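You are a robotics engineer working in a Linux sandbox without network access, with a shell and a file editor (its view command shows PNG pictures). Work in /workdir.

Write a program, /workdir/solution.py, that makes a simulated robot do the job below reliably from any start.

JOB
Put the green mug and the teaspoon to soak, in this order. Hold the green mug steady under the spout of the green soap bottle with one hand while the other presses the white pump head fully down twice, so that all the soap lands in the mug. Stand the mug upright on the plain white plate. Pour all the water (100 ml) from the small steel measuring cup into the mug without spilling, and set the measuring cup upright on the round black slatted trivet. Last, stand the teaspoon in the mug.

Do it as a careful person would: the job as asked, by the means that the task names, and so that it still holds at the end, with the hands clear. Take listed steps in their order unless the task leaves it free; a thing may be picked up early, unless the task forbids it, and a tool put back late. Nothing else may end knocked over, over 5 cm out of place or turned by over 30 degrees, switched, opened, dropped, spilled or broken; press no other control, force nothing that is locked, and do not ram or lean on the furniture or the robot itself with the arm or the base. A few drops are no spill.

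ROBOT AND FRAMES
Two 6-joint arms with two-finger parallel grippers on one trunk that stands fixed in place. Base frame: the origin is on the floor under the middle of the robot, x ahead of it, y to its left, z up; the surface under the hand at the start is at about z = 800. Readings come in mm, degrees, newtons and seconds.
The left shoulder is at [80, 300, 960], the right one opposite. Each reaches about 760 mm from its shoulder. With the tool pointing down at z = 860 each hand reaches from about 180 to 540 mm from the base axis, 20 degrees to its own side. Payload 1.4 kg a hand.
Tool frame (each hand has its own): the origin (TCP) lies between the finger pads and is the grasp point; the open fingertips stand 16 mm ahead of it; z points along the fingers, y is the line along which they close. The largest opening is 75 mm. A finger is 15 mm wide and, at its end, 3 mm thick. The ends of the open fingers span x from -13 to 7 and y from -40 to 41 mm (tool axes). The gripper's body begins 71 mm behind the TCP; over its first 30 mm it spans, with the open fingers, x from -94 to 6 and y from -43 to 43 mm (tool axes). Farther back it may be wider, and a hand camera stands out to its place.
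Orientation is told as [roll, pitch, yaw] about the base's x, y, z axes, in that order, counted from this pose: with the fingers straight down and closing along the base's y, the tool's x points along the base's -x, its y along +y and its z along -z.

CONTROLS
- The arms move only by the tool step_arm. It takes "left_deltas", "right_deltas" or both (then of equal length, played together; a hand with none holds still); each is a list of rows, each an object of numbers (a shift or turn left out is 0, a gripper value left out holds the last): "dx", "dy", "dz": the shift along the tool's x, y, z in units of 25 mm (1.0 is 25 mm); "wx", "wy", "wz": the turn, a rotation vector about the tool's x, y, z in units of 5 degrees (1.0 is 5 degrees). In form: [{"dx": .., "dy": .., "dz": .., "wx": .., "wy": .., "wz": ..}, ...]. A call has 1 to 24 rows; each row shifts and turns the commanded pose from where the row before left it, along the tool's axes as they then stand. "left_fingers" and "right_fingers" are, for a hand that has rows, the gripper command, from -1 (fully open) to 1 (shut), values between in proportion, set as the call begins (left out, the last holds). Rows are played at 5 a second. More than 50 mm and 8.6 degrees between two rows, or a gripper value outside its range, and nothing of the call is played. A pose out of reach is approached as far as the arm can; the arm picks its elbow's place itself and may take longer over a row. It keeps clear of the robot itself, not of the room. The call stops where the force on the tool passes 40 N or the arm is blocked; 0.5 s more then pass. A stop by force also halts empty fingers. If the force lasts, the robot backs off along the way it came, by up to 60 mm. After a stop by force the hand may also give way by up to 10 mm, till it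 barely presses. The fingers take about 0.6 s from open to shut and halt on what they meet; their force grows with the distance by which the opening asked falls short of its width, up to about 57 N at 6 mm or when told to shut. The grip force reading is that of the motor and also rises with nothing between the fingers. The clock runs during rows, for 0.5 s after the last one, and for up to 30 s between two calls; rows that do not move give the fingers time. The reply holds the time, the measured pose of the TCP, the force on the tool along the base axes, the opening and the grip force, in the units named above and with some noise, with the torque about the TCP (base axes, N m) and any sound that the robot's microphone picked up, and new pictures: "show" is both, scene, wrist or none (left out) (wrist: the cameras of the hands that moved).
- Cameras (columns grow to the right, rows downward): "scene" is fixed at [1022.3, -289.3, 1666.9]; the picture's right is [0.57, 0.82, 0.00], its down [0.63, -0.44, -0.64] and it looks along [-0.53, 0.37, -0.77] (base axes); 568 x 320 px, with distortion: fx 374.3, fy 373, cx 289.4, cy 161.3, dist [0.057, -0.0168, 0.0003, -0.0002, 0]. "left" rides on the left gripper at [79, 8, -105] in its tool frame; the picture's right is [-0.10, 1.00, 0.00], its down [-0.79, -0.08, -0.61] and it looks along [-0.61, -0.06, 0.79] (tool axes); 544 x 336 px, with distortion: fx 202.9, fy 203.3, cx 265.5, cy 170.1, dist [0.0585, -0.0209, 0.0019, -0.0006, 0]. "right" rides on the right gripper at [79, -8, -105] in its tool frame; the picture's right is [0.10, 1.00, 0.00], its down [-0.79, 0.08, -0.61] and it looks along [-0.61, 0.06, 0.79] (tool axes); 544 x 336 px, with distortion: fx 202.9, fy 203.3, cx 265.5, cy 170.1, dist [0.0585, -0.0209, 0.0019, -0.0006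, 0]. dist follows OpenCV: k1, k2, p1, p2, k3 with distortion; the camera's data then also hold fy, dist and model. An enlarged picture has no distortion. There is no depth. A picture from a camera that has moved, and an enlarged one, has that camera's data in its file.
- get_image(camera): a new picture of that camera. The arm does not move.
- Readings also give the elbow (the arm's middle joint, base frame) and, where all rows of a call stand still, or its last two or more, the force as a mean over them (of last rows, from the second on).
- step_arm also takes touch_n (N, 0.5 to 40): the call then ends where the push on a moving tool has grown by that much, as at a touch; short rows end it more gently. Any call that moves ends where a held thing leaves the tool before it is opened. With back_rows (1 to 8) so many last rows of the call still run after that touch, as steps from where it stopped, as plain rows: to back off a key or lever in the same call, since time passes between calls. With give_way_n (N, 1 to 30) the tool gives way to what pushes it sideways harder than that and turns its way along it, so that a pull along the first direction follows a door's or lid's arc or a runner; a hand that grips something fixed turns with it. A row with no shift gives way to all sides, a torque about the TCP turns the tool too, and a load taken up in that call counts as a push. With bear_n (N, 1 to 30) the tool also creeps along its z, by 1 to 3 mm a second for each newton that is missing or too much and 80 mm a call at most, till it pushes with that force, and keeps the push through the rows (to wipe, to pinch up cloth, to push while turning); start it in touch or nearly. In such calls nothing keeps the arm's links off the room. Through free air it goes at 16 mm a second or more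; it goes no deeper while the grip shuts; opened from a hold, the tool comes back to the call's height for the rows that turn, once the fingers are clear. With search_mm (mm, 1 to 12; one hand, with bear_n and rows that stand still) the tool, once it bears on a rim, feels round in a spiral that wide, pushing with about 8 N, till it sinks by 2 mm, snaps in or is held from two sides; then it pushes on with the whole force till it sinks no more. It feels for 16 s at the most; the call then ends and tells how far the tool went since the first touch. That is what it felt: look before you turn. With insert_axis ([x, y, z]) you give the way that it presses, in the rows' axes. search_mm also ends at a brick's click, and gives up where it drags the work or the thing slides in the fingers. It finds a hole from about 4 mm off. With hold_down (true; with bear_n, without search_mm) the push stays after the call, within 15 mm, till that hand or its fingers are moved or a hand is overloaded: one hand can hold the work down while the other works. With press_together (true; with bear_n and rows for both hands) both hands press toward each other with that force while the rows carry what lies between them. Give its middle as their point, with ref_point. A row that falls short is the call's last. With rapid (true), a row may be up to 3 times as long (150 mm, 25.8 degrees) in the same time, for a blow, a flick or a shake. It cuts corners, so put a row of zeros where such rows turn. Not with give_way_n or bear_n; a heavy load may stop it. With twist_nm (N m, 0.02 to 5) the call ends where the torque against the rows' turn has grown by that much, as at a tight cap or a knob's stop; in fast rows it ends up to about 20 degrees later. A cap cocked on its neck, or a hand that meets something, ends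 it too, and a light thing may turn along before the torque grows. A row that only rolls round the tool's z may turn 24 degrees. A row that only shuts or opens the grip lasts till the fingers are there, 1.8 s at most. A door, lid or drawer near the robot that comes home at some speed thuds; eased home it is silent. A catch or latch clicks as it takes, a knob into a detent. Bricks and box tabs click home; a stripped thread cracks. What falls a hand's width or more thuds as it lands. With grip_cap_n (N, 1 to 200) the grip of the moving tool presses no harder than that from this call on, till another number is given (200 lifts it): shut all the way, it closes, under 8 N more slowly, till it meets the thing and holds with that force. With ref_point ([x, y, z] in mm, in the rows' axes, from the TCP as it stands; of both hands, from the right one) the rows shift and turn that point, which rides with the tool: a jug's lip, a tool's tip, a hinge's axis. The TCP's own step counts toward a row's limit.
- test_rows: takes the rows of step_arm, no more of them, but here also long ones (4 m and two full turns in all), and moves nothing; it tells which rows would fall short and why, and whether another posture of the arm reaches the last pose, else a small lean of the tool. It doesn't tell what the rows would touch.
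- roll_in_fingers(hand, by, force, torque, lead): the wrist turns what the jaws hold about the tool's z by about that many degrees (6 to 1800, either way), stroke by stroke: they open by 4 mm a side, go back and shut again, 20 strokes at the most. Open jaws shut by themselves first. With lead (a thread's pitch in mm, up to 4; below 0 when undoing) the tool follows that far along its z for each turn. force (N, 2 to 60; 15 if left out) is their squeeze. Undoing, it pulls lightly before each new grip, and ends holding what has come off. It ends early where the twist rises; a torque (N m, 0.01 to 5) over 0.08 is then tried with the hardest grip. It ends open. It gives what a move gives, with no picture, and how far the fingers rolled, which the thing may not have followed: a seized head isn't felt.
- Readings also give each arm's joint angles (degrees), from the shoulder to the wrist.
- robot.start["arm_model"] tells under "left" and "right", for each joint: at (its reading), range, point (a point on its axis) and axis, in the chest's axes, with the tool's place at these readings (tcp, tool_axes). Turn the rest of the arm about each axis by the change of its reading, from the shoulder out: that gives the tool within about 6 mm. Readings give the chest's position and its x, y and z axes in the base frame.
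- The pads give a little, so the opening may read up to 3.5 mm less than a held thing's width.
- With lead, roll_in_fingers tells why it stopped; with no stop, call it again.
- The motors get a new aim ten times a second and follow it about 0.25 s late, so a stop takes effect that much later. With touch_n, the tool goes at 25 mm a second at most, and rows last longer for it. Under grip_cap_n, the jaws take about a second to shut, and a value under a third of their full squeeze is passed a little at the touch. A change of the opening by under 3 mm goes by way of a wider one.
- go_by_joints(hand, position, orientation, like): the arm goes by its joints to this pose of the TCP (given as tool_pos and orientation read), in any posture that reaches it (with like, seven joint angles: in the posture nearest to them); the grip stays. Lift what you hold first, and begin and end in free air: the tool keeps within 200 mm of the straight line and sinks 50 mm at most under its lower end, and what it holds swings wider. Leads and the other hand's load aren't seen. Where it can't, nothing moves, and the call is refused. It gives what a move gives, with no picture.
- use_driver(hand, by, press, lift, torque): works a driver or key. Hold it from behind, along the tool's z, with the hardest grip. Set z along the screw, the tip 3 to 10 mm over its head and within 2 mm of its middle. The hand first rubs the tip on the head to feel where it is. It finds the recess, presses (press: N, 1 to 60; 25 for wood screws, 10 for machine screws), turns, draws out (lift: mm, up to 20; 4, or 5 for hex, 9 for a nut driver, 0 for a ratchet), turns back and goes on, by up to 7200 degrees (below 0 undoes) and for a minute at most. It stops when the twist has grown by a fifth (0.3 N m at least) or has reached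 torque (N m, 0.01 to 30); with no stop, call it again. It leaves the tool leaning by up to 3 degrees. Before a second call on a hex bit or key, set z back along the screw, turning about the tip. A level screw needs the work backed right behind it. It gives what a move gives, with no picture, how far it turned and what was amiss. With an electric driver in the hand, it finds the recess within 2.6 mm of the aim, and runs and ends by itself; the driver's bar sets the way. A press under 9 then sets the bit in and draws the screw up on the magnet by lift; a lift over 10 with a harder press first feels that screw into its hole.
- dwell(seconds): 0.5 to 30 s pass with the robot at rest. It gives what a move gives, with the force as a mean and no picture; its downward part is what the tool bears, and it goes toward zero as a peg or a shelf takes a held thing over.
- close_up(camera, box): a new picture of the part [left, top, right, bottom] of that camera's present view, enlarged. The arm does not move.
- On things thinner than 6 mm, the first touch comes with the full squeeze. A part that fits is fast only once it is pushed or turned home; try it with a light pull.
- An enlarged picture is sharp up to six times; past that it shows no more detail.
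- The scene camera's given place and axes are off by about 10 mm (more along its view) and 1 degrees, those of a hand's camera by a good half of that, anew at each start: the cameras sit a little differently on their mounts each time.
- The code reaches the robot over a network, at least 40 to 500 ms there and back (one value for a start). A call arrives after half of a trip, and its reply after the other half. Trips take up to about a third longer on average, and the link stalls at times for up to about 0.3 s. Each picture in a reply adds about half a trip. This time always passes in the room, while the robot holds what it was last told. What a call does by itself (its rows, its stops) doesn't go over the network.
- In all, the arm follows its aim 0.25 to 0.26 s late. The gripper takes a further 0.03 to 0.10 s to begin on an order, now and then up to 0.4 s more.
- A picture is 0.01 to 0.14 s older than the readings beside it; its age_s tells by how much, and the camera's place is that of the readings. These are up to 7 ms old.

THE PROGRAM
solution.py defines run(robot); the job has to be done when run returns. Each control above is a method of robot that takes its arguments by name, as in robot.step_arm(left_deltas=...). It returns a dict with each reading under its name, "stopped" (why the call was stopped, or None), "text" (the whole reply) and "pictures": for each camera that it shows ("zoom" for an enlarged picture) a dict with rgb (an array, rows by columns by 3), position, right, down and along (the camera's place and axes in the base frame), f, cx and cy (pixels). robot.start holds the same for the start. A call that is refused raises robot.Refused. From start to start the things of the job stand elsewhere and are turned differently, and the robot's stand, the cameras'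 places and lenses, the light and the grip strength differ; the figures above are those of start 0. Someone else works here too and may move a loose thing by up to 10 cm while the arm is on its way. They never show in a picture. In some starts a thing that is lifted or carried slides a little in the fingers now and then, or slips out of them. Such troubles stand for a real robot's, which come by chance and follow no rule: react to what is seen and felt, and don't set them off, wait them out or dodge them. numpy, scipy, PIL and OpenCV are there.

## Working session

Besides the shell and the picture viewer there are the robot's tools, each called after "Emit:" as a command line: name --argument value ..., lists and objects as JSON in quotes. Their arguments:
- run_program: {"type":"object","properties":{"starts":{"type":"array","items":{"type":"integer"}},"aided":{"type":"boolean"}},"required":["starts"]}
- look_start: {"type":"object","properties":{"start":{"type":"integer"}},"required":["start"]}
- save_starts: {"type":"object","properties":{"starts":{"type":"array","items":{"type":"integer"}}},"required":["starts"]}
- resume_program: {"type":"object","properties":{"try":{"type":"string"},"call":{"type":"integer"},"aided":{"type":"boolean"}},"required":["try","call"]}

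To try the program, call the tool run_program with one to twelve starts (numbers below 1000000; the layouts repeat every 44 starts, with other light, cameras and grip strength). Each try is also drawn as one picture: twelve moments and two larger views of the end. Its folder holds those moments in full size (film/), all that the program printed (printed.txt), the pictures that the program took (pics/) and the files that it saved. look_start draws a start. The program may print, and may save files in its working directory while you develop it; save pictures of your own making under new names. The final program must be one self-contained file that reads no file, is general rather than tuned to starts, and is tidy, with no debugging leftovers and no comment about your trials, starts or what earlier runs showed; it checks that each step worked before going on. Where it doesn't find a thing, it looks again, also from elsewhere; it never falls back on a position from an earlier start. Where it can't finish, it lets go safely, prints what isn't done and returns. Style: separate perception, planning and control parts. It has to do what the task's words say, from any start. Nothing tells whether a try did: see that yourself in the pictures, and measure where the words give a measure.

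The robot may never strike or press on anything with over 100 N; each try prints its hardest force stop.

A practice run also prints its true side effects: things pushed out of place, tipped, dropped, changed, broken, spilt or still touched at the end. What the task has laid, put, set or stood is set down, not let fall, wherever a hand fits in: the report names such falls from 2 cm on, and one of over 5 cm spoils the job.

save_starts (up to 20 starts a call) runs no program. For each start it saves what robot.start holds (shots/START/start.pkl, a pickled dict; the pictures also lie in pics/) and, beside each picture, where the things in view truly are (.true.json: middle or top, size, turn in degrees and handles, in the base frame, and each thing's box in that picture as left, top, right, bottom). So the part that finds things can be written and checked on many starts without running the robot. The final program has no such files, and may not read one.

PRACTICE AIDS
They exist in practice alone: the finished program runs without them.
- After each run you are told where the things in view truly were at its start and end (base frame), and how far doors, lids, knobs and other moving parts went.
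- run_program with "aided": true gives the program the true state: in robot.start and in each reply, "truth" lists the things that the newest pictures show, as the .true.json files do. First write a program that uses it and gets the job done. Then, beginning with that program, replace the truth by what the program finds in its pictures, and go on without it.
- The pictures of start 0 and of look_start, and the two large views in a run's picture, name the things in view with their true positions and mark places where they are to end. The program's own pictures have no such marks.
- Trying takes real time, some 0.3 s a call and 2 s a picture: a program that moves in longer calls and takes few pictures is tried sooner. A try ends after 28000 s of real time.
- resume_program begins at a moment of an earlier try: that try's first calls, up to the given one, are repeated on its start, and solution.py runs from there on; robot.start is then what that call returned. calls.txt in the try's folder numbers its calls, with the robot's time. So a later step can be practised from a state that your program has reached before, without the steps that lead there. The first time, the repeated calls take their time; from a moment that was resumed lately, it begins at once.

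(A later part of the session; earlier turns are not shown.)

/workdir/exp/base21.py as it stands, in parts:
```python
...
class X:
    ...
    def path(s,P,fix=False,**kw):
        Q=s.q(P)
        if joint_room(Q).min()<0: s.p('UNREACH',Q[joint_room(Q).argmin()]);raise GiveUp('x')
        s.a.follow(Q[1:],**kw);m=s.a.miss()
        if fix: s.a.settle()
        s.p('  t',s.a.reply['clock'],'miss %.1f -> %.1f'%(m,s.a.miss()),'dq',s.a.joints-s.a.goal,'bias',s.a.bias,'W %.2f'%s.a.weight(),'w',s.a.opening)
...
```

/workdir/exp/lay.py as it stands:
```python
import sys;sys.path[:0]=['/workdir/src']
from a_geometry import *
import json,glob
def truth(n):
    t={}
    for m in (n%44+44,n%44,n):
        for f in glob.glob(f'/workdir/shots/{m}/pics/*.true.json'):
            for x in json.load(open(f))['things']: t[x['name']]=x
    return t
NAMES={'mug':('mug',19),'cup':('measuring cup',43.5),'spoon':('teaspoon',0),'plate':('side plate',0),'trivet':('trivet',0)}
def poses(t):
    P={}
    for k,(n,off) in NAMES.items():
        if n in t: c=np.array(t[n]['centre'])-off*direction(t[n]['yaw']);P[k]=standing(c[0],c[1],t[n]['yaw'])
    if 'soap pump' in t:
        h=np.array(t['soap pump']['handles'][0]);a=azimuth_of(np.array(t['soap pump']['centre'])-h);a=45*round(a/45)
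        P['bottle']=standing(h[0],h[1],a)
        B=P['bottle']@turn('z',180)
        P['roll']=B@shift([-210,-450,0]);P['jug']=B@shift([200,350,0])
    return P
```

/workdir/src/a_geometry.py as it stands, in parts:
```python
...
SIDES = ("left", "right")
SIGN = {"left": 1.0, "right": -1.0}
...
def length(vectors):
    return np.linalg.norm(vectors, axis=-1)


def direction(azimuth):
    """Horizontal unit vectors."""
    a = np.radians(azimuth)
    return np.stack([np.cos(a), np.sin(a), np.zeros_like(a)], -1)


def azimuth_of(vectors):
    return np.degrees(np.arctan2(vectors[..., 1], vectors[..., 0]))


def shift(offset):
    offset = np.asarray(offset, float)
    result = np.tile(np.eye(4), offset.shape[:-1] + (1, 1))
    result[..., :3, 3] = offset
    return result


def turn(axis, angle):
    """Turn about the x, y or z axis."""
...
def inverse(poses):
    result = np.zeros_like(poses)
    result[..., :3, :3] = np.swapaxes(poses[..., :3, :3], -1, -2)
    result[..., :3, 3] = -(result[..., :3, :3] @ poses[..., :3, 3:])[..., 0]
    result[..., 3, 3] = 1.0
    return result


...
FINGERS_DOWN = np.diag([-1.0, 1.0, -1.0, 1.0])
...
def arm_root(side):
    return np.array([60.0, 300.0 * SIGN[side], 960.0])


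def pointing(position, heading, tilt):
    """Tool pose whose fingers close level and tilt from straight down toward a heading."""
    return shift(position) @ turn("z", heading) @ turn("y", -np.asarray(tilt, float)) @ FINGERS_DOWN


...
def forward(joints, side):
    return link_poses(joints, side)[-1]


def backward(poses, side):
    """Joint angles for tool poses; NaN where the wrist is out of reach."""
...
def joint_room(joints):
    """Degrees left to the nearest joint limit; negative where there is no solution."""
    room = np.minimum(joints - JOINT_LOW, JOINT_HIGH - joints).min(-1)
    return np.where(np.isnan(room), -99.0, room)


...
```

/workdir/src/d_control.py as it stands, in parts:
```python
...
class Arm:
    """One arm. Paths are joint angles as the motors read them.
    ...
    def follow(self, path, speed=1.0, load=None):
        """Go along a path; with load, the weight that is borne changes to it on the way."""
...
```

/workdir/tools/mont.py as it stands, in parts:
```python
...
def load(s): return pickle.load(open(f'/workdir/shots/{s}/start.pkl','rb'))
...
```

View /workdir/view/a.png

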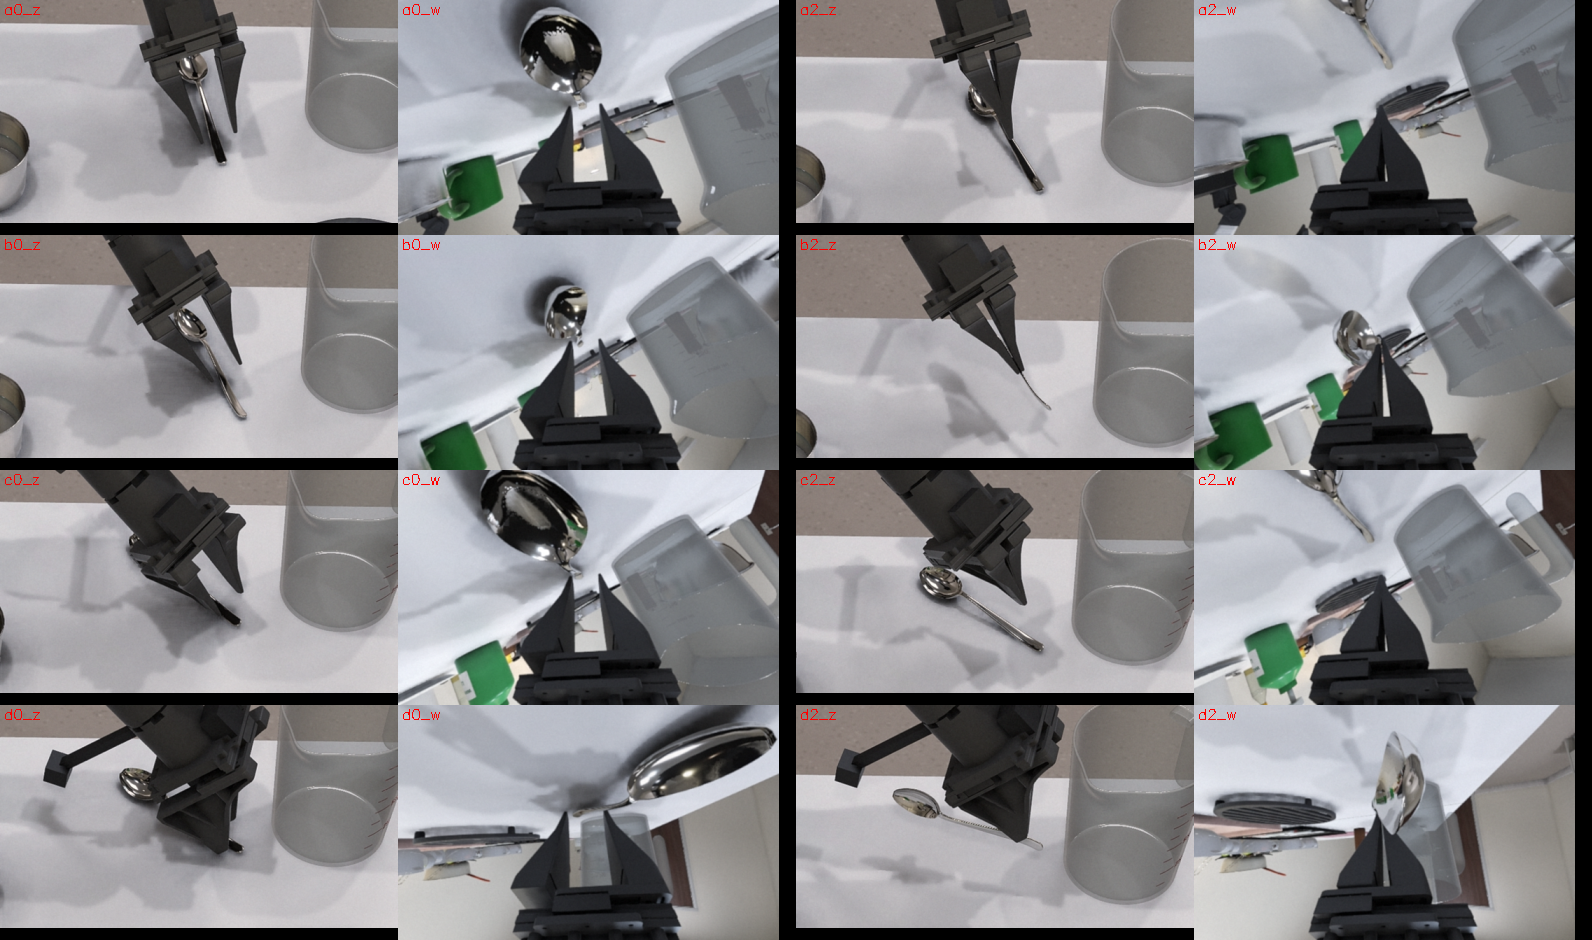

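```bash
cd /workdir
python - <<'E'
import sys;sys.path[:0]=['exp']
from lay import *
import pickle
np.set_printoptions(precision=0,suppress=True,linewidth=200)
for n in range(0,60):
    st=pickle.load(open(f'shots/{n}/start.pkl','rb'));c=st['pictures']['scene'];P=poses(truth(n))
    R=np.array([c['right'],c['down'],c['along']]);out=[]
    for k,p in P.items():
        d=R@(p[:3,3]+[0,0,20]-c['position']);u,v=c['cx']+c['f']*d[0]/d[2],c['cy']+c['f']*d[1]/d[2]
        if not(15<u<553 and 15<v<305): out.append(k)
    d=length(P['mug'][:3,3]-c['position'])
    print(n,np.array(c['position']),'%.1f'%(d/c['f']),*out,'' if 'bottle' in P else 'NOB',end=' | ' if n%3<2 else '\n')
E
```

```text
0 [1022. -289. 1667.] 2.8  | 1 [ 355.  483. 1728.] 3.2  | 2 [1191. -394. 1549.] 3.1 roll 
3 [1002. -230. 1745.] 3.6  | 4 [1182.  -10. 1733.] 3.4  | 5 [1064. -616. 1668.] 3.4 
6 [ 954.  583. 1623.] 3.3 jug  | 7 [1066. -360. 1582.] 3.0  | 8 [1111. -646. 2041.] 3.6 
9 [1570. -336. 1693.] 3.5  | 10 [1112.  468. 1589.] 3.2 jug  | 11 [1425. -534. 1742.] 3.5 
12 [1226. -728. 1761.] 3.3  | 13 [1187. -294. 1479.] 3.6  | 14 [ 931. -438. 1730.] 3.8 
15 [ 242. -622. 1571.] 3.3 roll  | 16 [1190. -172. 1642.] 3.8  | 17 [1181. -334. 1459.] 2.9 
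18 [1479.  244. 1720.] 3.5  | 19 [1129. -247. 1558.] 3.1  | 20 [1257.   26. 2016.] 3.6 
21 [ 494. -833. 1972.] 3.4 roll  | 22 [ 762.  437. 1757.] 3.1 jug  | 23 [1049.  377. 1835.] 3.9 
24 [1080. -202. 1625.] 3.5  | 25 [1032. -437. 1577.] 3.1  | 26 [1862. -369. 1847.] 4.2 
27 [1582.   38. 1858.] 3.4  | 28 [ 907. -786. 1956.] 3.3 roll  | 29 [1265. -205. 1541.] 3.5 
30 [1206. -403. 1576.] 3.7  | 31 [ 878.  782. 2028.] 3.4 jug  | 32 [ 912.  408. 1701.] 3.1 jug 
33 [1037. -513. 1582.] 3.4  | 34 [ 709.  430. 1717.] 3.6  | 35 [1304.  361. 1567.] 3.7 
36 [1838. -518. 1861.] 4.4  | 37 [1276. -773. 1760.] 3.5  | 38 [1052. -357. 1553.] 2.9 
39 [1312.   16. 1930.] 3.6  | 40 [1204. -173. 1607.] 3.7  | 41 [1068. -900. 1828.] 3.4 
42 [1376.  214. 1467.] 3.0  | 43 [ 936.  415. 1800.] 3.4 jug  | 44 [1093. -443. 1502.] 2.9 
45 [ 627.  498. 1699.] 3.2 jug  | 46 [1048.  421. 1672.] 3.5  | 47 [1121. -372. 2051.] 3.5 
48 [1240.  211. 1632.] 3.6  | 49 [ 987. -524. 1781.] 3.7  | 50 [1136.  530. 1481.] 3.3 jug 
51 [1104.  -76. 1656.] 3.5  | 52 [1095. -581. 2080.] 3.6  | 53 [1081.  -44. 1740.] 3.8 
54 [1258.   62. 1571.] 3.6  | 55 [1123.   38. 1640.] 3.6  | 56 [ 845. -509. 1710.] 3.2 
57 [ 913. -372. 1747.] 3.9  | 58 [1088.  -93. 1676.] 3.9  | 59 [ 983. -205. 1726.] 3.6 
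```

```bash
cd /workdir && df -h . | tail -1 && cat > exp/collect.py <<'E'
import sys; sys.path[:0]=['/workdir/src','/workdir/exp']
from d_control import *
from lay import poses
import pickle
def rise(a):
    P=forward(a.goal,a.side);Y=turn('z',a.goal[0]);R=P.copy();R[:3,3]=0;Q=[];t=0
    for z in np.linspace(P[2,3],1090,14)[1:]:
        ts=np.arange(t,60,1.);q=backward(shift([P[0,3],P[1,3],z])@Y@turn('y',-ts)@inverse(Y)@R,a.side)
        i=np.argmax((joint_room(q)>2)&(q[:,2]>28));t=ts[i];Q.append(q[i])
    a.follow(np.array(Q))
def run(robot):
    L=[('start',robot.start)];A={s:Arm(robot,s) for s in SIDES}
    def goto(a,q,**k): a.follow(np.linspace(a.goal,q,20),**k)
    def snap(tag,s): L.append((tag,dict(robot.get_image(camera=s),joints={k:A[k].joints for k in A},opening={k:A[k].opening for k in A})))
    for a in A.values(): rise(a)
    park={s:backward(pointing([230,430*SIGN[s],1130],35*SIGN[s],45),s) for s in SIDES}
    goto(A['right'],park['right'])
    P=poses({t['name']:t for t in robot.start['truth']})
    for s,a in A.items():
        g=SIGN[s]
        for p,h,t,sd in (((270,300,1090),-5,24,0),((250,160,1090),-40,24,0),((430,190,1100),-75,22,22),((500,330,1100),-50,35,15)):
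            M=shift(np.array(p)*[1,g,1])@turn('z',h*g)@turn('x',sd*g)@turn('y',-t)@FINGERS_DOWN;q=backward(M,s)
            if joint_room(q)<0: print('unreach',p,q);continue
            goto(a,q);snap('survey',s)
        for name,z,t,back in {'left':(('mug',1005,30,60),('cup',930,35,50),('spoon',900,45,80),('trivet',1010,60,130)),'right':(('mug',1005,40,60),('plate',970,40,60),('bottle',1030,60,80))}[s]:
            if name not in P: continue
            d=P[name][:3,3]-arm_root(s);h=azimuth_of(d)
            for extra in range(0,200,10):
                p=P[name][:3,3]-(back+extra)*direction(h);lo=backward(pointing([p[0],p[1],z],h,t),s)
                if joint_room(lo)>5: break
            p2=p-40*direction(h);hi=backward(pointing([p2[0],p2[1],1090],h,max(t+15,45)),s)
            if min(joint_room(lo),joint_room(hi))<0: continue
            goto(a,hi);goto(a,lo);snap(name,s);goto(a,hi)
        goto(a,park[s])
    snap('scene','scene')
    for u in (0,170,340):
        for v in (0,96,192):
            L.append(('tile',dict(robot.close_up(camera='scene',box=[u,v,u+228,v+128]),joints={k:A[k].joints for k in A},opening={k:A[k].opening for k in A})))
    for tag,r in L:
        for p in r['pictures'].values(): p['rgb']=cv2.imencode('.png',p['rgb'])[1]
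    pickle.dump(L,open('data.pkl','wb'))
if __name__=='__main__':
  for p,h,t,sd in (((270,300,1090),-5,24,0),((250,160,1090),-40,24,0),((430,190,1100),-75,22,22),((500,330,1100),-50,35,15)):
    M=shift(np.array(p))@turn('z',h)@turn('x',sd)@turn('y',-t)@FINGERS_DOWN;print(backward(M,'left').round())
E
python exp/collect.py; cat > solution.py <<'E'
import sys; sys.path[:0]=['/workdir/exp']
from collect import run
E
```

```text
/dev/vda        252G  2.0G   80G   3% /
[  1. -20.  95.  81.  -2.  -5.]
[-36. -15.  92.  79.  -2.  -4.]
[-19.   7.  73.  70.  -7. -58.]
[  7.  19.  59.  70. -22. -56.]
```

Emit:
run_program --starts '[1,2,5,6,15,16,26,28,31,42,0,23]' --aided true

```text
start 1: the program ran to its end; ended at 87 s after 59 calls; force stops 0; side effects: dish soap was pushed out of place; dish soap is still touched; soap pump is still touched; picture: runs/025_start1/film.png
truly, at the start (base frame, mm): mug middle [313.0, -251.0, 847.0], turned 129.0 degrees; soap pump middle [519.0, -250.0, 965.0], slid to -0.0 (shut 0.0, open 13.0); side plate middle [329.0, -475.0, 810.0], turned 24.0 degrees; measuring cup middle [304.0, 42.0, 826.0], turned 138.0 degrees; trivet middle [727.0, -155.0, 809.0], turned 93.0 degrees; teaspoon middle [576.0, 59.0, 807.0], turned -68.0 degrees; soap bottle middle [530.0, -250.0, 866.0], turned 0.0 degrees; small tray middle [717.0, -424.0, 810.0], turned 90.0 degrees; plastic cup middle [723.0, -474.0, 841.0], turned 65.0 degrees; measuring jug middle [730.0, 100.0, 872.0], turned 50.0 degrees; kitchen roll middle [320.0, -700.0, 915.0], turned 90.0 degrees
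truly, at the end (base frame, mm): mug middle [313.0, -251.0, 847.0], turned 129.0 degrees; soap pump middle [307.0, -405.0, 1204.0], slid to -0.0 (shut 0.0, open 13.0); side plate middle [329.0, -475.0, 810.0], turned 24.0 degrees; measuring cup middle [304.0, 42.0, 826.0], turned 138.0 degrees; trivet middle [727.0, -155.0, 809.0], turned 93.0 degrees; teaspoon middle [576.0, 59.0, 807.0], turned -68.0 degrees; soap bottle middle [294.0, -385.0, 1108.0], turned -16.0 degrees; kitchen roll middle [320.0, -700.0, 915.0], turned 90.0 degrees
truly, parts that move: soap pump slides from 0 (shut) to 13 (open) mm: -0 at the start, -0 to -0 on the way, -0 at the end

start 2: the program ran to its end; ended at 99 s after 59 calls; force stops 0; side effects: none; picture: runs/025_start2/film.png
truly, at the start (base frame, mm): mug middle [635.0, -73.0, 847.0], turned -35.0 degrees; soap pump middle [756.0, 49.0, 965.0], slid to -0.0 (shut 0.0, open 13.0); side plate middle [767.0, -198.0, 810.0], turned 135.0 degrees; measuring cup middle [500.0, 139.0, 826.0], turned 144.0 degrees; trivet middle [771.0, 247.0, 809.0], turned 135.0 degrees; teaspoon middle [535.0, 295.0, 807.0], turned 141.0 degrees; measuring jug middle [658.0, 445.0, 872.0], turned 95.0 degrees; soap bottle middle [764.0, 57.0, 866.0], turned 45.0 degrees
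truly, at the end (base frame, mm): mug middle [635.0, -73.0, 847.0], turned -35.0 degrees; soap pump middle [756.0, 49.0, 965.0], slid to -0.0 (shut 0.0, open 13.0); side plate middle [767.0, -198.0, 810.0], turned 135.0 degrees; measuring cup middle [500.0, 139.0, 826.0], turned 144.0 degrees; trivet middle [771.0, 247.0, 809.0], turned 135.0 degrees; teaspoon middle [535.0, 295.0, 807.0], turned 141.0 degrees
truly, parts that move: soap pump slides from 0 (shut) to 13 (open) mm: -0 at the start, -0 to -0 on the way, -0 at the end

start 5: the program ran to its end; ended at 89 s after 59 calls; force stops 0; side effects: none; picture: runs/025_start5/film.png
truly, at the start (base frame, mm): mug middle [468.0, -238.0, 847.0], turned -114.0 degrees; soap pump middle [569.0, -300.0, 965.0], slid to -0.0 (shut 0.0, open 13.0); side plate middle [383.0, -484.0, 810.0], turned -137.0 degrees; measuring cup middle [386.0, -48.0, 826.0], turned -103.0 degrees; trivet middle [775.0, -182.0, 809.0], turned 176.0 degrees; teaspoon middle [583.0, -67.0, 807.0], turned -81.0 degrees; soap bottle middle [580.0, -300.0, 866.0], turned 0.0 degrees; small tray middle [767.0, -474.0, 810.0], turned 90.0 degrees; plastic cup middle [773.0, -524.0, 841.0], turned 65.0 degrees
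truly, at the end (base frame, mm): mug middle [468.0, -238.0, 847.0], turned -114.0 degrees; soap pump middle [569.0, -300.0, 965.0], slid to -0.0 (shut 0.0, open 13.0); side plate middle [383.0, -484.0, 810.0], turned -137.0 degrees; measuring cup middle [386.0, -48.0, 826.0], turned -103.0 degrees; trivet middle [775.0, -182.0, 809.0], turned 176.0 degrees; teaspoon middle [583.0, -67.0, 807.0], turned -81.0 degrees; kitchen roll middle [370.0, -750.0, 915.0], turned 90.0 degrees
truly, parts that move: soap pump slides from 0 (shut) to 13 (open) mm: -0 at the start, -0 to -0 on the way, -0 at the end

start 6: the program ran to its end; ended at 85 s after 59 calls; force stops 0; side effects: none; picture: runs/025_start6/film.png
truly, at the start (base frame, mm): mug middle [406.0, 105.0, 847.0], turned 135.0 degrees; soap pump middle [569.0, 100.0, 965.0], slid to -0.0 (shut 0.0, open 13.0); side plate middle [438.0, -86.0, 810.0], turned -90.0 degrees; measuring cup middle [422.0, 374.0, 826.0], turned -36.0 degrees; trivet middle [777.0, 222.0, 809.0], turned -86.0 degrees; teaspoon middle [621.0, 301.0, 807.0], turned 86.0 degrees; kitchen roll middle [370.0, -350.0, 915.0], turned 90.0 degrees; soap bottle middle [580.0, 100.0, 866.0], turned 0.0 degrees; plastic cup middle [773.0, -124.0, 841.0], turned 65.0 degrees; measuring jug middle [780.0, 450.0, 872.0], turned 50.0 degrees; frying pan middle [736.0, -316.0, 840.0], turned 109.0 degrees; small tray middle [767.0, -74.0, 810.0], turned 90.0 degrees; skimmer middle [400.0, -650.0, 809.0], turned 90.0 degrees
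truly, at the end (base frame, mm): mug middle [406.0, 105.0, 847.0], turned 135.0 degrees; soap pump middle [569.0, 100.0, 965.0], slid to -0.0 (shut 0.0, open 13.0); side plate middle [438.0, -86.0, 810.0], turned -90.0 degrees; measuring cup middle [422.0, 374.0, 826.0], turned -36.0 degrees; trivet middle [777.0, 222.0, 809.0], turned -86.0 degrees; teaspoon middle [621.0, 301.0, 807.0], turned 86.0 degrees; kitchen roll middle [370.0, -350.0, 915.0], turned 90.0 degrees; skimmer middle [400.0, -650.0, 809.0], turned 90.0 degrees
truly, parts that move: soap pump slides from 0 (shut) to 13 (open) mm: -0 at the start, -0 to -0 on the way, -0 at the end

start 15: the program ran to its end; ended at 97 s after 59 calls; force stops 0; side effects: none; picture: runs/025_start15/film.png
truly, at the start (base frame, mm): mug middle [415.0, 86.0, 847.0], turned -53.0 degrees; soap pump middle [569.0, 0.0, 965.0], slid to -0.0 (shut 0.0, open 13.0); side plate middle [394.0, -227.0, 810.0], turned 6.0 degrees; measuring cup middle [391.0, 251.0, 826.0], turned 155.0 degrees; trivet middle [730.0, 87.0, 809.0], turned 2.0 degrees; teaspoon middle [610.0, 325.0, 807.0], turned -101.0 degrees; kitchen roll middle [370.0, -450.0, 915.0], turned 90.0 degrees; soap bottle middle [580.0, 0.0, 866.0], turned 0.0 degrees; plastic cup middle [773.0, -224.0, 841.0], turned 65.0 degrees; measuring jug middle [780.0, 350.0, 872.0], turned 50.0 degrees; small tray middle [767.0, -174.0, 810.0], turned 90.0 degrees; frying pan middle [736.0, -416.0, 840.0], turned 109.0 degrees
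truly, at the end (base frame, mm): mug middle [415.0, 86.0, 847.0], turned -53.0 degrees; soap pump middle [569.0, 0.0, 965.0], slid to -0.0 (shut 0.0, open 13.0); side plate middle [394.0, -227.0, 810.0], turned 6.0 degrees; measuring cup middle [391.0, 251.0, 826.0], turned 155.0 degrees; trivet middle [730.0, 87.0, 809.0], turned 2.0 degrees; teaspoon middle [610.0, 325.0, 807.0], turned -101.0 degrees; kitchen roll middle [370.0, -450.0, 915.0], turned 90.0 degrees
truly, parts that move: soap pump slides from 0 (shut) to 13 (open) mm: -0 at the start, -0 to -0 on the way, -0 at the end

start 16: the program ran to its end; ended at 109 s after 59 calls; force stops 0; side effects: dish soap tipped; dish soap was pushed out of place; dish soap was dropped, not set down; picture: runs/025_start16/film.png
truly, at the start (base frame, mm): mug middle [376.0, -184.0, 847.0], turned 5.0 degrees; soap pump middle [519.0, -250.0, 965.0], slid to -0.0 (shut 0.0, open 13.0); side plate middle [350.0, -442.0, 810.0], turned 30.0 degrees; measuring cup middle [429.0, 11.0, 826.0], turned -84.0 degrees; trivet middle [752.0, -148.0, 809.0], turned 5.0 degrees; teaspoon middle [604.0, -104.0, 807.0], turned 71.0 degrees; soap bottle middle [530.0, -250.0, 866.0], turned 0.0 degrees; small tray middle [717.0, -424.0, 810.0], turned 90.0 degrees; plastic cup middle [723.0, -474.0, 841.0], turned 65.0 degrees; measuring jug middle [730.0, 100.0, 872.0], turned 50.0 degrees; kitchen roll middle [320.0, -700.0, 915.0], turned 90.0 degrees
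truly, at the end (base frame, mm): mug middle [378.0, -212.0, 847.0], turned -1.0 degrees; soap pump middle [302.0, 71.0, 848.0], slid to -0.0 (shut 0.0, open 13.0); side plate middle [350.0, -442.0, 810.0], turned 30.0 degrees; measuring cup middle [429.0, 11.0, 826.0], turned -84.0 degrees; trivet middle [752.0, -148.0, 809.0], turned 5.0 degrees; teaspoon middle [604.0, -104.0, 807.0], turned 71.0 degrees; kitchen roll middle [320.0, -700.0, 915.0], turned 90.0 degrees
truly, parts that move: soap pump slides from 0 (shut) to 13 (open) mm: -0 at the start, -0 to -0 on the way, -0 at the end

start 26: the program ran to its end; ended at 84 s after 59 calls; force stops 0; side effects: none; picture: runs/025_start26/film.png
truly, at the start (base frame, mm): mug middle [441.0, 42.0, 847.0], turned 141.0 degrees; soap pump middle [569.0, 0.0, 965.0], slid to -0.0 (shut 0.0, open 13.0); side plate middle [439.0, -211.0, 810.0], turned -1.0 degrees; measuring cup middle [439.0, 345.0, 826.0], turned 102.0 degrees; trivet middle [749.0, 113.0, 809.0], turned 90.0 degrees; teaspoon middle [590.0, 216.0, 807.0], turned -96.0 degrees; kitchen roll middle [370.0, -450.0, 915.0], turned 90.0 degrees; soap bottle middle [580.0, 0.0, 866.0], turned 0.0 degrees; plastic cup middle [773.0, -224.0, 841.0], turned 65.0 degrees; measuring jug middle [780.0, 350.0, 872.0], turned 50.0 degrees; small tray middle [767.0, -174.0, 810.0], turned 90.0 degrees; frying pan middle [736.0, -416.0, 840.0], turned 109.0 degrees
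truly, at the end (base frame, mm): mug middle [441.0, 42.0, 847.0], turned 141.0 degrees; soap pump middle [569.0, 0.0, 965.0], slid to -0.0 (shut 0.0, open 13.0); side plate middle [439.0, -211.0, 810.0], turned -1.0 degrees; measuring cup middle [439.0, 345.0, 826.0], turned 102.0 degrees; trivet middle [749.0, 113.0, 809.0], turned 90.0 degrees; teaspoon middle [590.0, 216.0, 807.0], turned -96.0 degrees; kitchen roll middle [370.0, -450.0, 915.0], turned 90.0 degrees
truly, parts that move: soap pump slides from 0 (shut) to 13 (open) mm: -0 at the start, -0 to -0 on the way, -0 at the end

start 28: the program ran to its end; ended at 101 s after 59 calls; force stops 0; side effects: none; picture: runs/025_start28/film.png
truly, at the start (base frame, mm): mug middle [572.0, -85.0, 847.0], turned -107.0 degrees; soap pump middle [756.0, 49.0, 965.0], slid to -0.0 (shut 0.0, open 13.0); side plate middle [761.0, -218.0, 810.0], turned 28.0 degrees; measuring cup middle [450.0, 130.0, 826.0], turned 38.0 degrees; trivet middle [776.0, 262.0, 809.0], turned -42.0 degrees; teaspoon middle [624.0, 187.0, 807.0], turned -53.0 degrees; measuring jug middle [658.0, 445.0, 872.0], turned 95.0 degrees; soap bottle middle [764.0, 57.0, 866.0], turned 45.0 degrees
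truly, at the end (base frame, mm): mug middle [572.0, -85.0, 847.0], turned -107.0 degrees; soap pump middle [756.0, 49.0, 965.0], slid to -0.0 (shut 0.0, open 13.0); side plate middle [761.0, -218.0, 810.0], turned 28.0 degrees; measuring cup middle [450.0, 130.0, 826.0], turned 38.0 degrees; trivet middle [776.0, 262.0, 809.0], turned -42.0 degrees; teaspoon middle [624.0, 187.0, 807.0], turned -53.0 degrees
truly, parts that move: soap pump slides from 0 (shut) to 13 (open) mm: -0 at the start, -0 to -0 on the way, -0 at the end

start 31: the program ran to its end; ended at 106 s after 59 calls; force stops 0; side effects: none; picture: runs/025_start31/film.png
truly, at the start (base frame, mm): mug middle [390.0, 139.0, 847.0], turned -167.0 degrees; soap pump middle [569.0, 200.0, 965.0], slid to -0.0 (shut 0.0, open 13.0); side plate middle [388.0, -61.0, 810.0], turned 79.0 degrees; measuring cup middle [374.0, 367.0, 826.0], turned 146.0 degrees; trivet middle [757.0, 332.0, 809.0], turned -179.0 degrees; teaspoon middle [579.0, 330.0, 807.0], turned -86.0 degrees; kitchen roll middle [370.0, -250.0, 915.0], turned 90.0 degrees; skimmer middle [400.0, -550.0, 809.0], turned 90.0 degrees; soap bottle middle [580.0, 200.0, 866.0], turned 0.0 degrees; tongs middle [535.0, -555.0, 815.0], turned 90.0 degrees; frying pan middle [736.0, -216.0, 840.0], turned 109.0 degrees; oil bottle middle [450.0, -800.0, 931.0], turned 90.0 degrees
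truly, at the end (base frame, mm): mug middle [390.0, 139.0, 847.0], turned -167.0 degrees; soap pump middle [569.0, 200.0, 965.0], slid to -0.0 (shut 0.0, open 13.0); side plate middle [388.0, -61.0, 810.0], turned 79.0 degrees; measuring cup middle [374.0, 367.0, 826.0], turned 146.0 degrees; trivet middle [757.0, 332.0, 809.0], turned -179.0 degrees; teaspoon middle [579.0, 330.0, 807.0], turned -86.0 degrees; kitchen roll middle [370.0, -250.0, 915.0], turned 90.0 degrees; skimmer middle [400.0, -550.0, 809.0], turned 90.0 degrees; lid middle [450.0, -800.0, 1058.0], turned 90.0 degrees
truly, parts that move: soap pump slides from 0 (shut) to 13 (open) mm: -0 at the start, -0 to -0 on the way, -0 at the end

start 42: the program ran to its end; ended at 97 s after 59 calls; force stops 0; side effects: none; picture: runs/025_start42/film.png
truly, at the start (base frame, mm): mug middle [634.0, -109.0, 847.0], turned 50.0 degrees; soap pump middle [756.0, -22.0, 965.0], slid to -0.0 (shut 0.0, open 13.0); side plate middle [783.0, -306.0, 810.0], turned -39.0 degrees; measuring cup middle [599.0, 17.0, 826.0], turned -139.0 degrees; trivet middle [771.0, 177.0, 809.0], turned 135.0 degrees; teaspoon middle [472.0, 223.0, 807.0], turned 128.0 degrees; measuring jug middle [658.0, 375.0, 872.0], turned 95.0 degrees
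truly, at the end (base frame, mm): mug middle [634.0, -109.0, 847.0], turned 50.0 degrees; soap pump middle [756.0, -22.0, 965.0], slid to -0.0 (shut 0.0, open 13.0); side plate middle [783.0, -306.0, 810.0], turned -39.0 degrees; measuring cup middle [599.0, 17.0, 826.0], turned -139.0 degrees; trivet middle [771.0, 177.0, 809.0], turned 135.0 degrees; teaspoon middle [472.0, 223.0, 807.0], turned 128.0 degrees
truly, parts that move: soap pump slides from 0 (shut) to 13 (open) mm: -0 at the start, -0 to -0 on the way, -0 at the end

start 0: the program ran to its end; ended at 93 s after 59 calls; force stops 0; side effects: none; picture: runs/025_start0/film.png
truly, at the start (base frame, mm): mug middle [494.0, 59.0, 847.0], turned 109.0 degrees; soap pump middle [619.0, 50.0, 965.0], slid to -0.0 (shut 0.0, open 13.0); side plate middle [461.0, -190.0, 810.0], turned 28.0 degrees; measuring cup middle [497.0, 198.0, 826.0], turned 165.0 degrees; trivet middle [770.0, 180.0, 809.0], turned 90.0 degrees; teaspoon middle [632.0, 191.0, 807.0], turned -105.0 degrees; kitchen roll middle [420.0, -400.0, 915.0], turned 90.0 degrees; frying pan middle [786.0, -366.0, 840.0], turned 109.0 degrees; soap bottle middle [630.0, 50.0, 866.0], turned 0.0 degrees; plastic cup middle [823.0, -174.0, 841.0], turned 65.0 degrees; small tray middle [817.0, -124.0, 810.0], turned 90.0 degrees; skimmer middle [450.0, -700.0, 809.0], turned 90.0 degrees; measuring jug middle [830.0, 400.0, 872.0], turned 50.0 degrees
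truly, at the end (base frame, mm): mug middle [494.0, 59.0, 847.0], turned 109.0 degrees; soap pump middle [619.0, 50.0, 965.0], slid to -0.0 (shut 0.0, open 13.0); side plate middle [461.0, -190.0, 810.0], turned 28.0 degrees; measuring cup middle [497.0, 198.0, 826.0], turned 165.0 degrees; trivet middle [770.0, 180.0, 809.0], turned 90.0 degrees; teaspoon middle [632.0, 191.0, 807.0], turned -105.0 degrees; kitchen roll middle [420.0, -400.0, 915.0], turned 90.0 degrees
truly, parts that move: soap pump slides from 0 (shut) to 13 (open) mm: -0 at the start, -0 to -0 on the way, -0 at the end

start 23: the program ran to its end; ended at 85 s after 59 calls; force stops 0; side effects: none; picture: runs/025_start23/film.png
truly, at the start (base frame, mm): mug middle [367.0, 183.0, 847.0], turned -111.0 degrees; soap pump middle [569.0, 200.0, 965.0], slid to -0.0 (shut 0.0, open 13.0); side plate middle [414.0, -20.0, 810.0], turned 168.0 degrees; measuring cup middle [423.0, 427.0, 826.0], turned 53.0 degrees; trivet middle [751.0, 339.0, 809.0], turned 90.0 degrees; teaspoon middle [603.0, 560.0, 807.0], turned 119.0 degrees; kitchen roll middle [370.0, -250.0, 915.0], turned 90.0 degrees; skimmer middle [400.0, -550.0, 809.0], turned 90.0 degrees; soap bottle middle [580.0, 200.0, 866.0], turned 0.0 degrees; tongs middle [535.0, -555.0, 815.0], turned 90.0 degrees; oil bottle middle [450.0, -800.0, 931.0], turned 90.0 degrees; frying pan middle [736.0, -216.0, 840.0], turned 109.0 degrees
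truly, at the end (base frame, mm): mug middle [367.0, 183.0, 847.0], turned -111.0 degrees; soap pump middle [569.0, 200.0, 965.0], slid to -0.0 (shut 0.0, open 13.0); side plate middle [414.0, -20.0, 810.0], turned 168.0 degrees; measuring cup middle [423.0, 427.0, 826.0], turned 53.0 degrees; trivet middle [751.0, 339.0, 809.0], turned 90.0 degrees; teaspoon middle [603.0, 560.0, 807.0], turned 119.0 degrees; kitchen roll middle [370.0, -250.0, 915.0], turned 90.0 degrees; skimmer middle [400.0, -550.0, 809.0], turned 90.0 degrees; lid middle [450.0, -800.0, 1058.0], turned 90.0 degrees; tongs middle [535.0, -555.0, 815.0], turned 90.0 degrees
truly, parts that move: soap pump slides from 0 (shut) to 13 (open) mm: -0 at the start, -0 to -0 on the way, -0 at the end
```

```bash
ls /workdir/runs | tail -12 | tr '\n' ' '
```

```text
025_start0 025_start1 025_start15 025_start16 025_start2 025_start23 025_start26 025_start28 025_start31 025_start42 025_start5 025_start6 
```

```bash
cd /workdir
cat > exp/data.py <<'E'
import pickle,cv2,numpy as np
DS=[0,1,2,5,6,15,16,23,26,28,31,42]
def load(n):
    L=pickle.load(open(f'/workdir/runs/025_start{n}/data.pkl','rb'))
    for tag,r in L:
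        for p in r['pictures'].values(): p['rgb']=cv2.imdecode(p['rgb'],1)
    return L
def sheet(ims,cols,out='/workdir/view/a.png',scale=1):
    ims=[cv2.resize(np.ascontiguousarray(i[...,::-1]),None,fx=scale,fy=scale,interpolation=cv2.INTER_AREA if scale<1 else cv2.INTER_CUBIC) for i in ims]
    H=max(i.shape[0] for i in ims);W=max(i.shape[1] for i in ims)
    ims=[cv2.copyMakeBorder(i,0,H-i.shape[0],0,W-i.shape[1],0) for i in ims]
    while len(ims)%cols: ims.append(ims[0]*0)
    cv2.imwrite(out,np.vstack([np.hstack(ims[i:i+cols]) for i in range(0,len(ims),cols)]))
E
python - <<'E'
import sys;sys.path[:0]=['exp']
from data import *
ims=[]
for n in DS:
    L=load(n);ims.append([r for t,r in L if t=='scene'][0]['pictures']['scene']['rgb'])
sheet(ims,3)
print([t for t,r in L]);print({k:(v if k!='rgb' else v.shape) for k,v in L[-1][1]['pictures']['zoom'].items()},[k for k in L[-1][1]])
E
```

```text
['start', 'survey', 'survey', 'survey', 'survey', 'mug', 'cup', 'spoon', 'trivet', 'survey', 'survey', 'survey', 'survey', 'mug', 'plate', 'bottle', 'scene', 'tile', 'tile', 'tile', 'tile', 'tile', 'tile', 'tile', 'tile', 'tile']
{'position': array([1375.7,  214.3, 1467.1]), 'right': array([-0.3448,  0.9387,  0.    ]), 'down': array([ 0.5365,  0.1971, -0.8206]), 'along': array([-0.7703, -0.2829, -0.5715]), 'f': 875.0, 'cx': -118.0, 'cy': -74.9, 'age_s': 0.128, 'rgb': (319, 568, 3)} ['stopped', 'text', '2.50 times; it has an f, cx and cy of its own', 'truth', 'pictures', 'joints', 'opening']
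```

View /workdir/view/a.png

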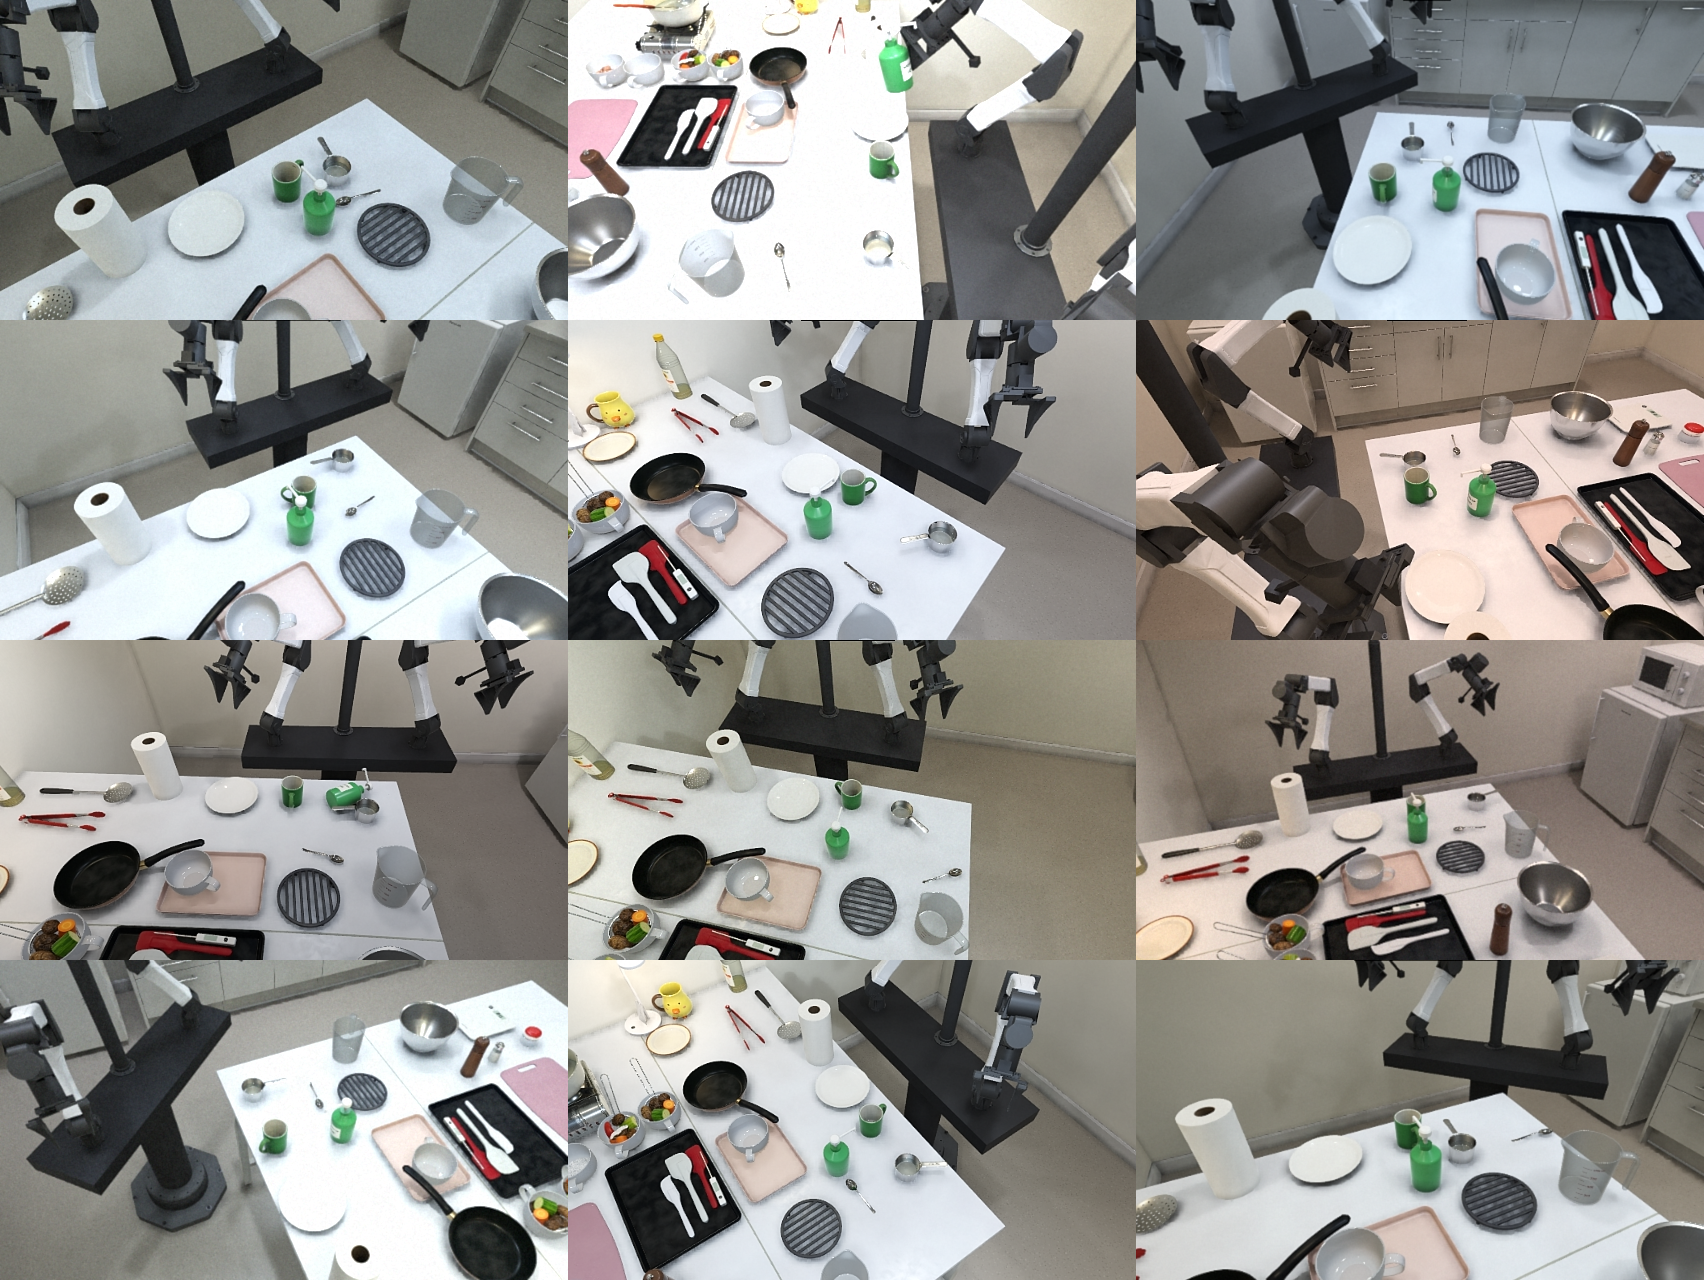

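```bash
cd /workdir && python - <<'E'
import sys;sys.path[:0]=['exp']
from data import *
L=load(1);P=[list(r['pictures'].values())[0]['rgb'] for t,r in L[1:]]
sheet([P[i] for i in (0,1,2,4,5,6,8,10,13,19,20,23)],3)
E
```

```text
(no output)
```

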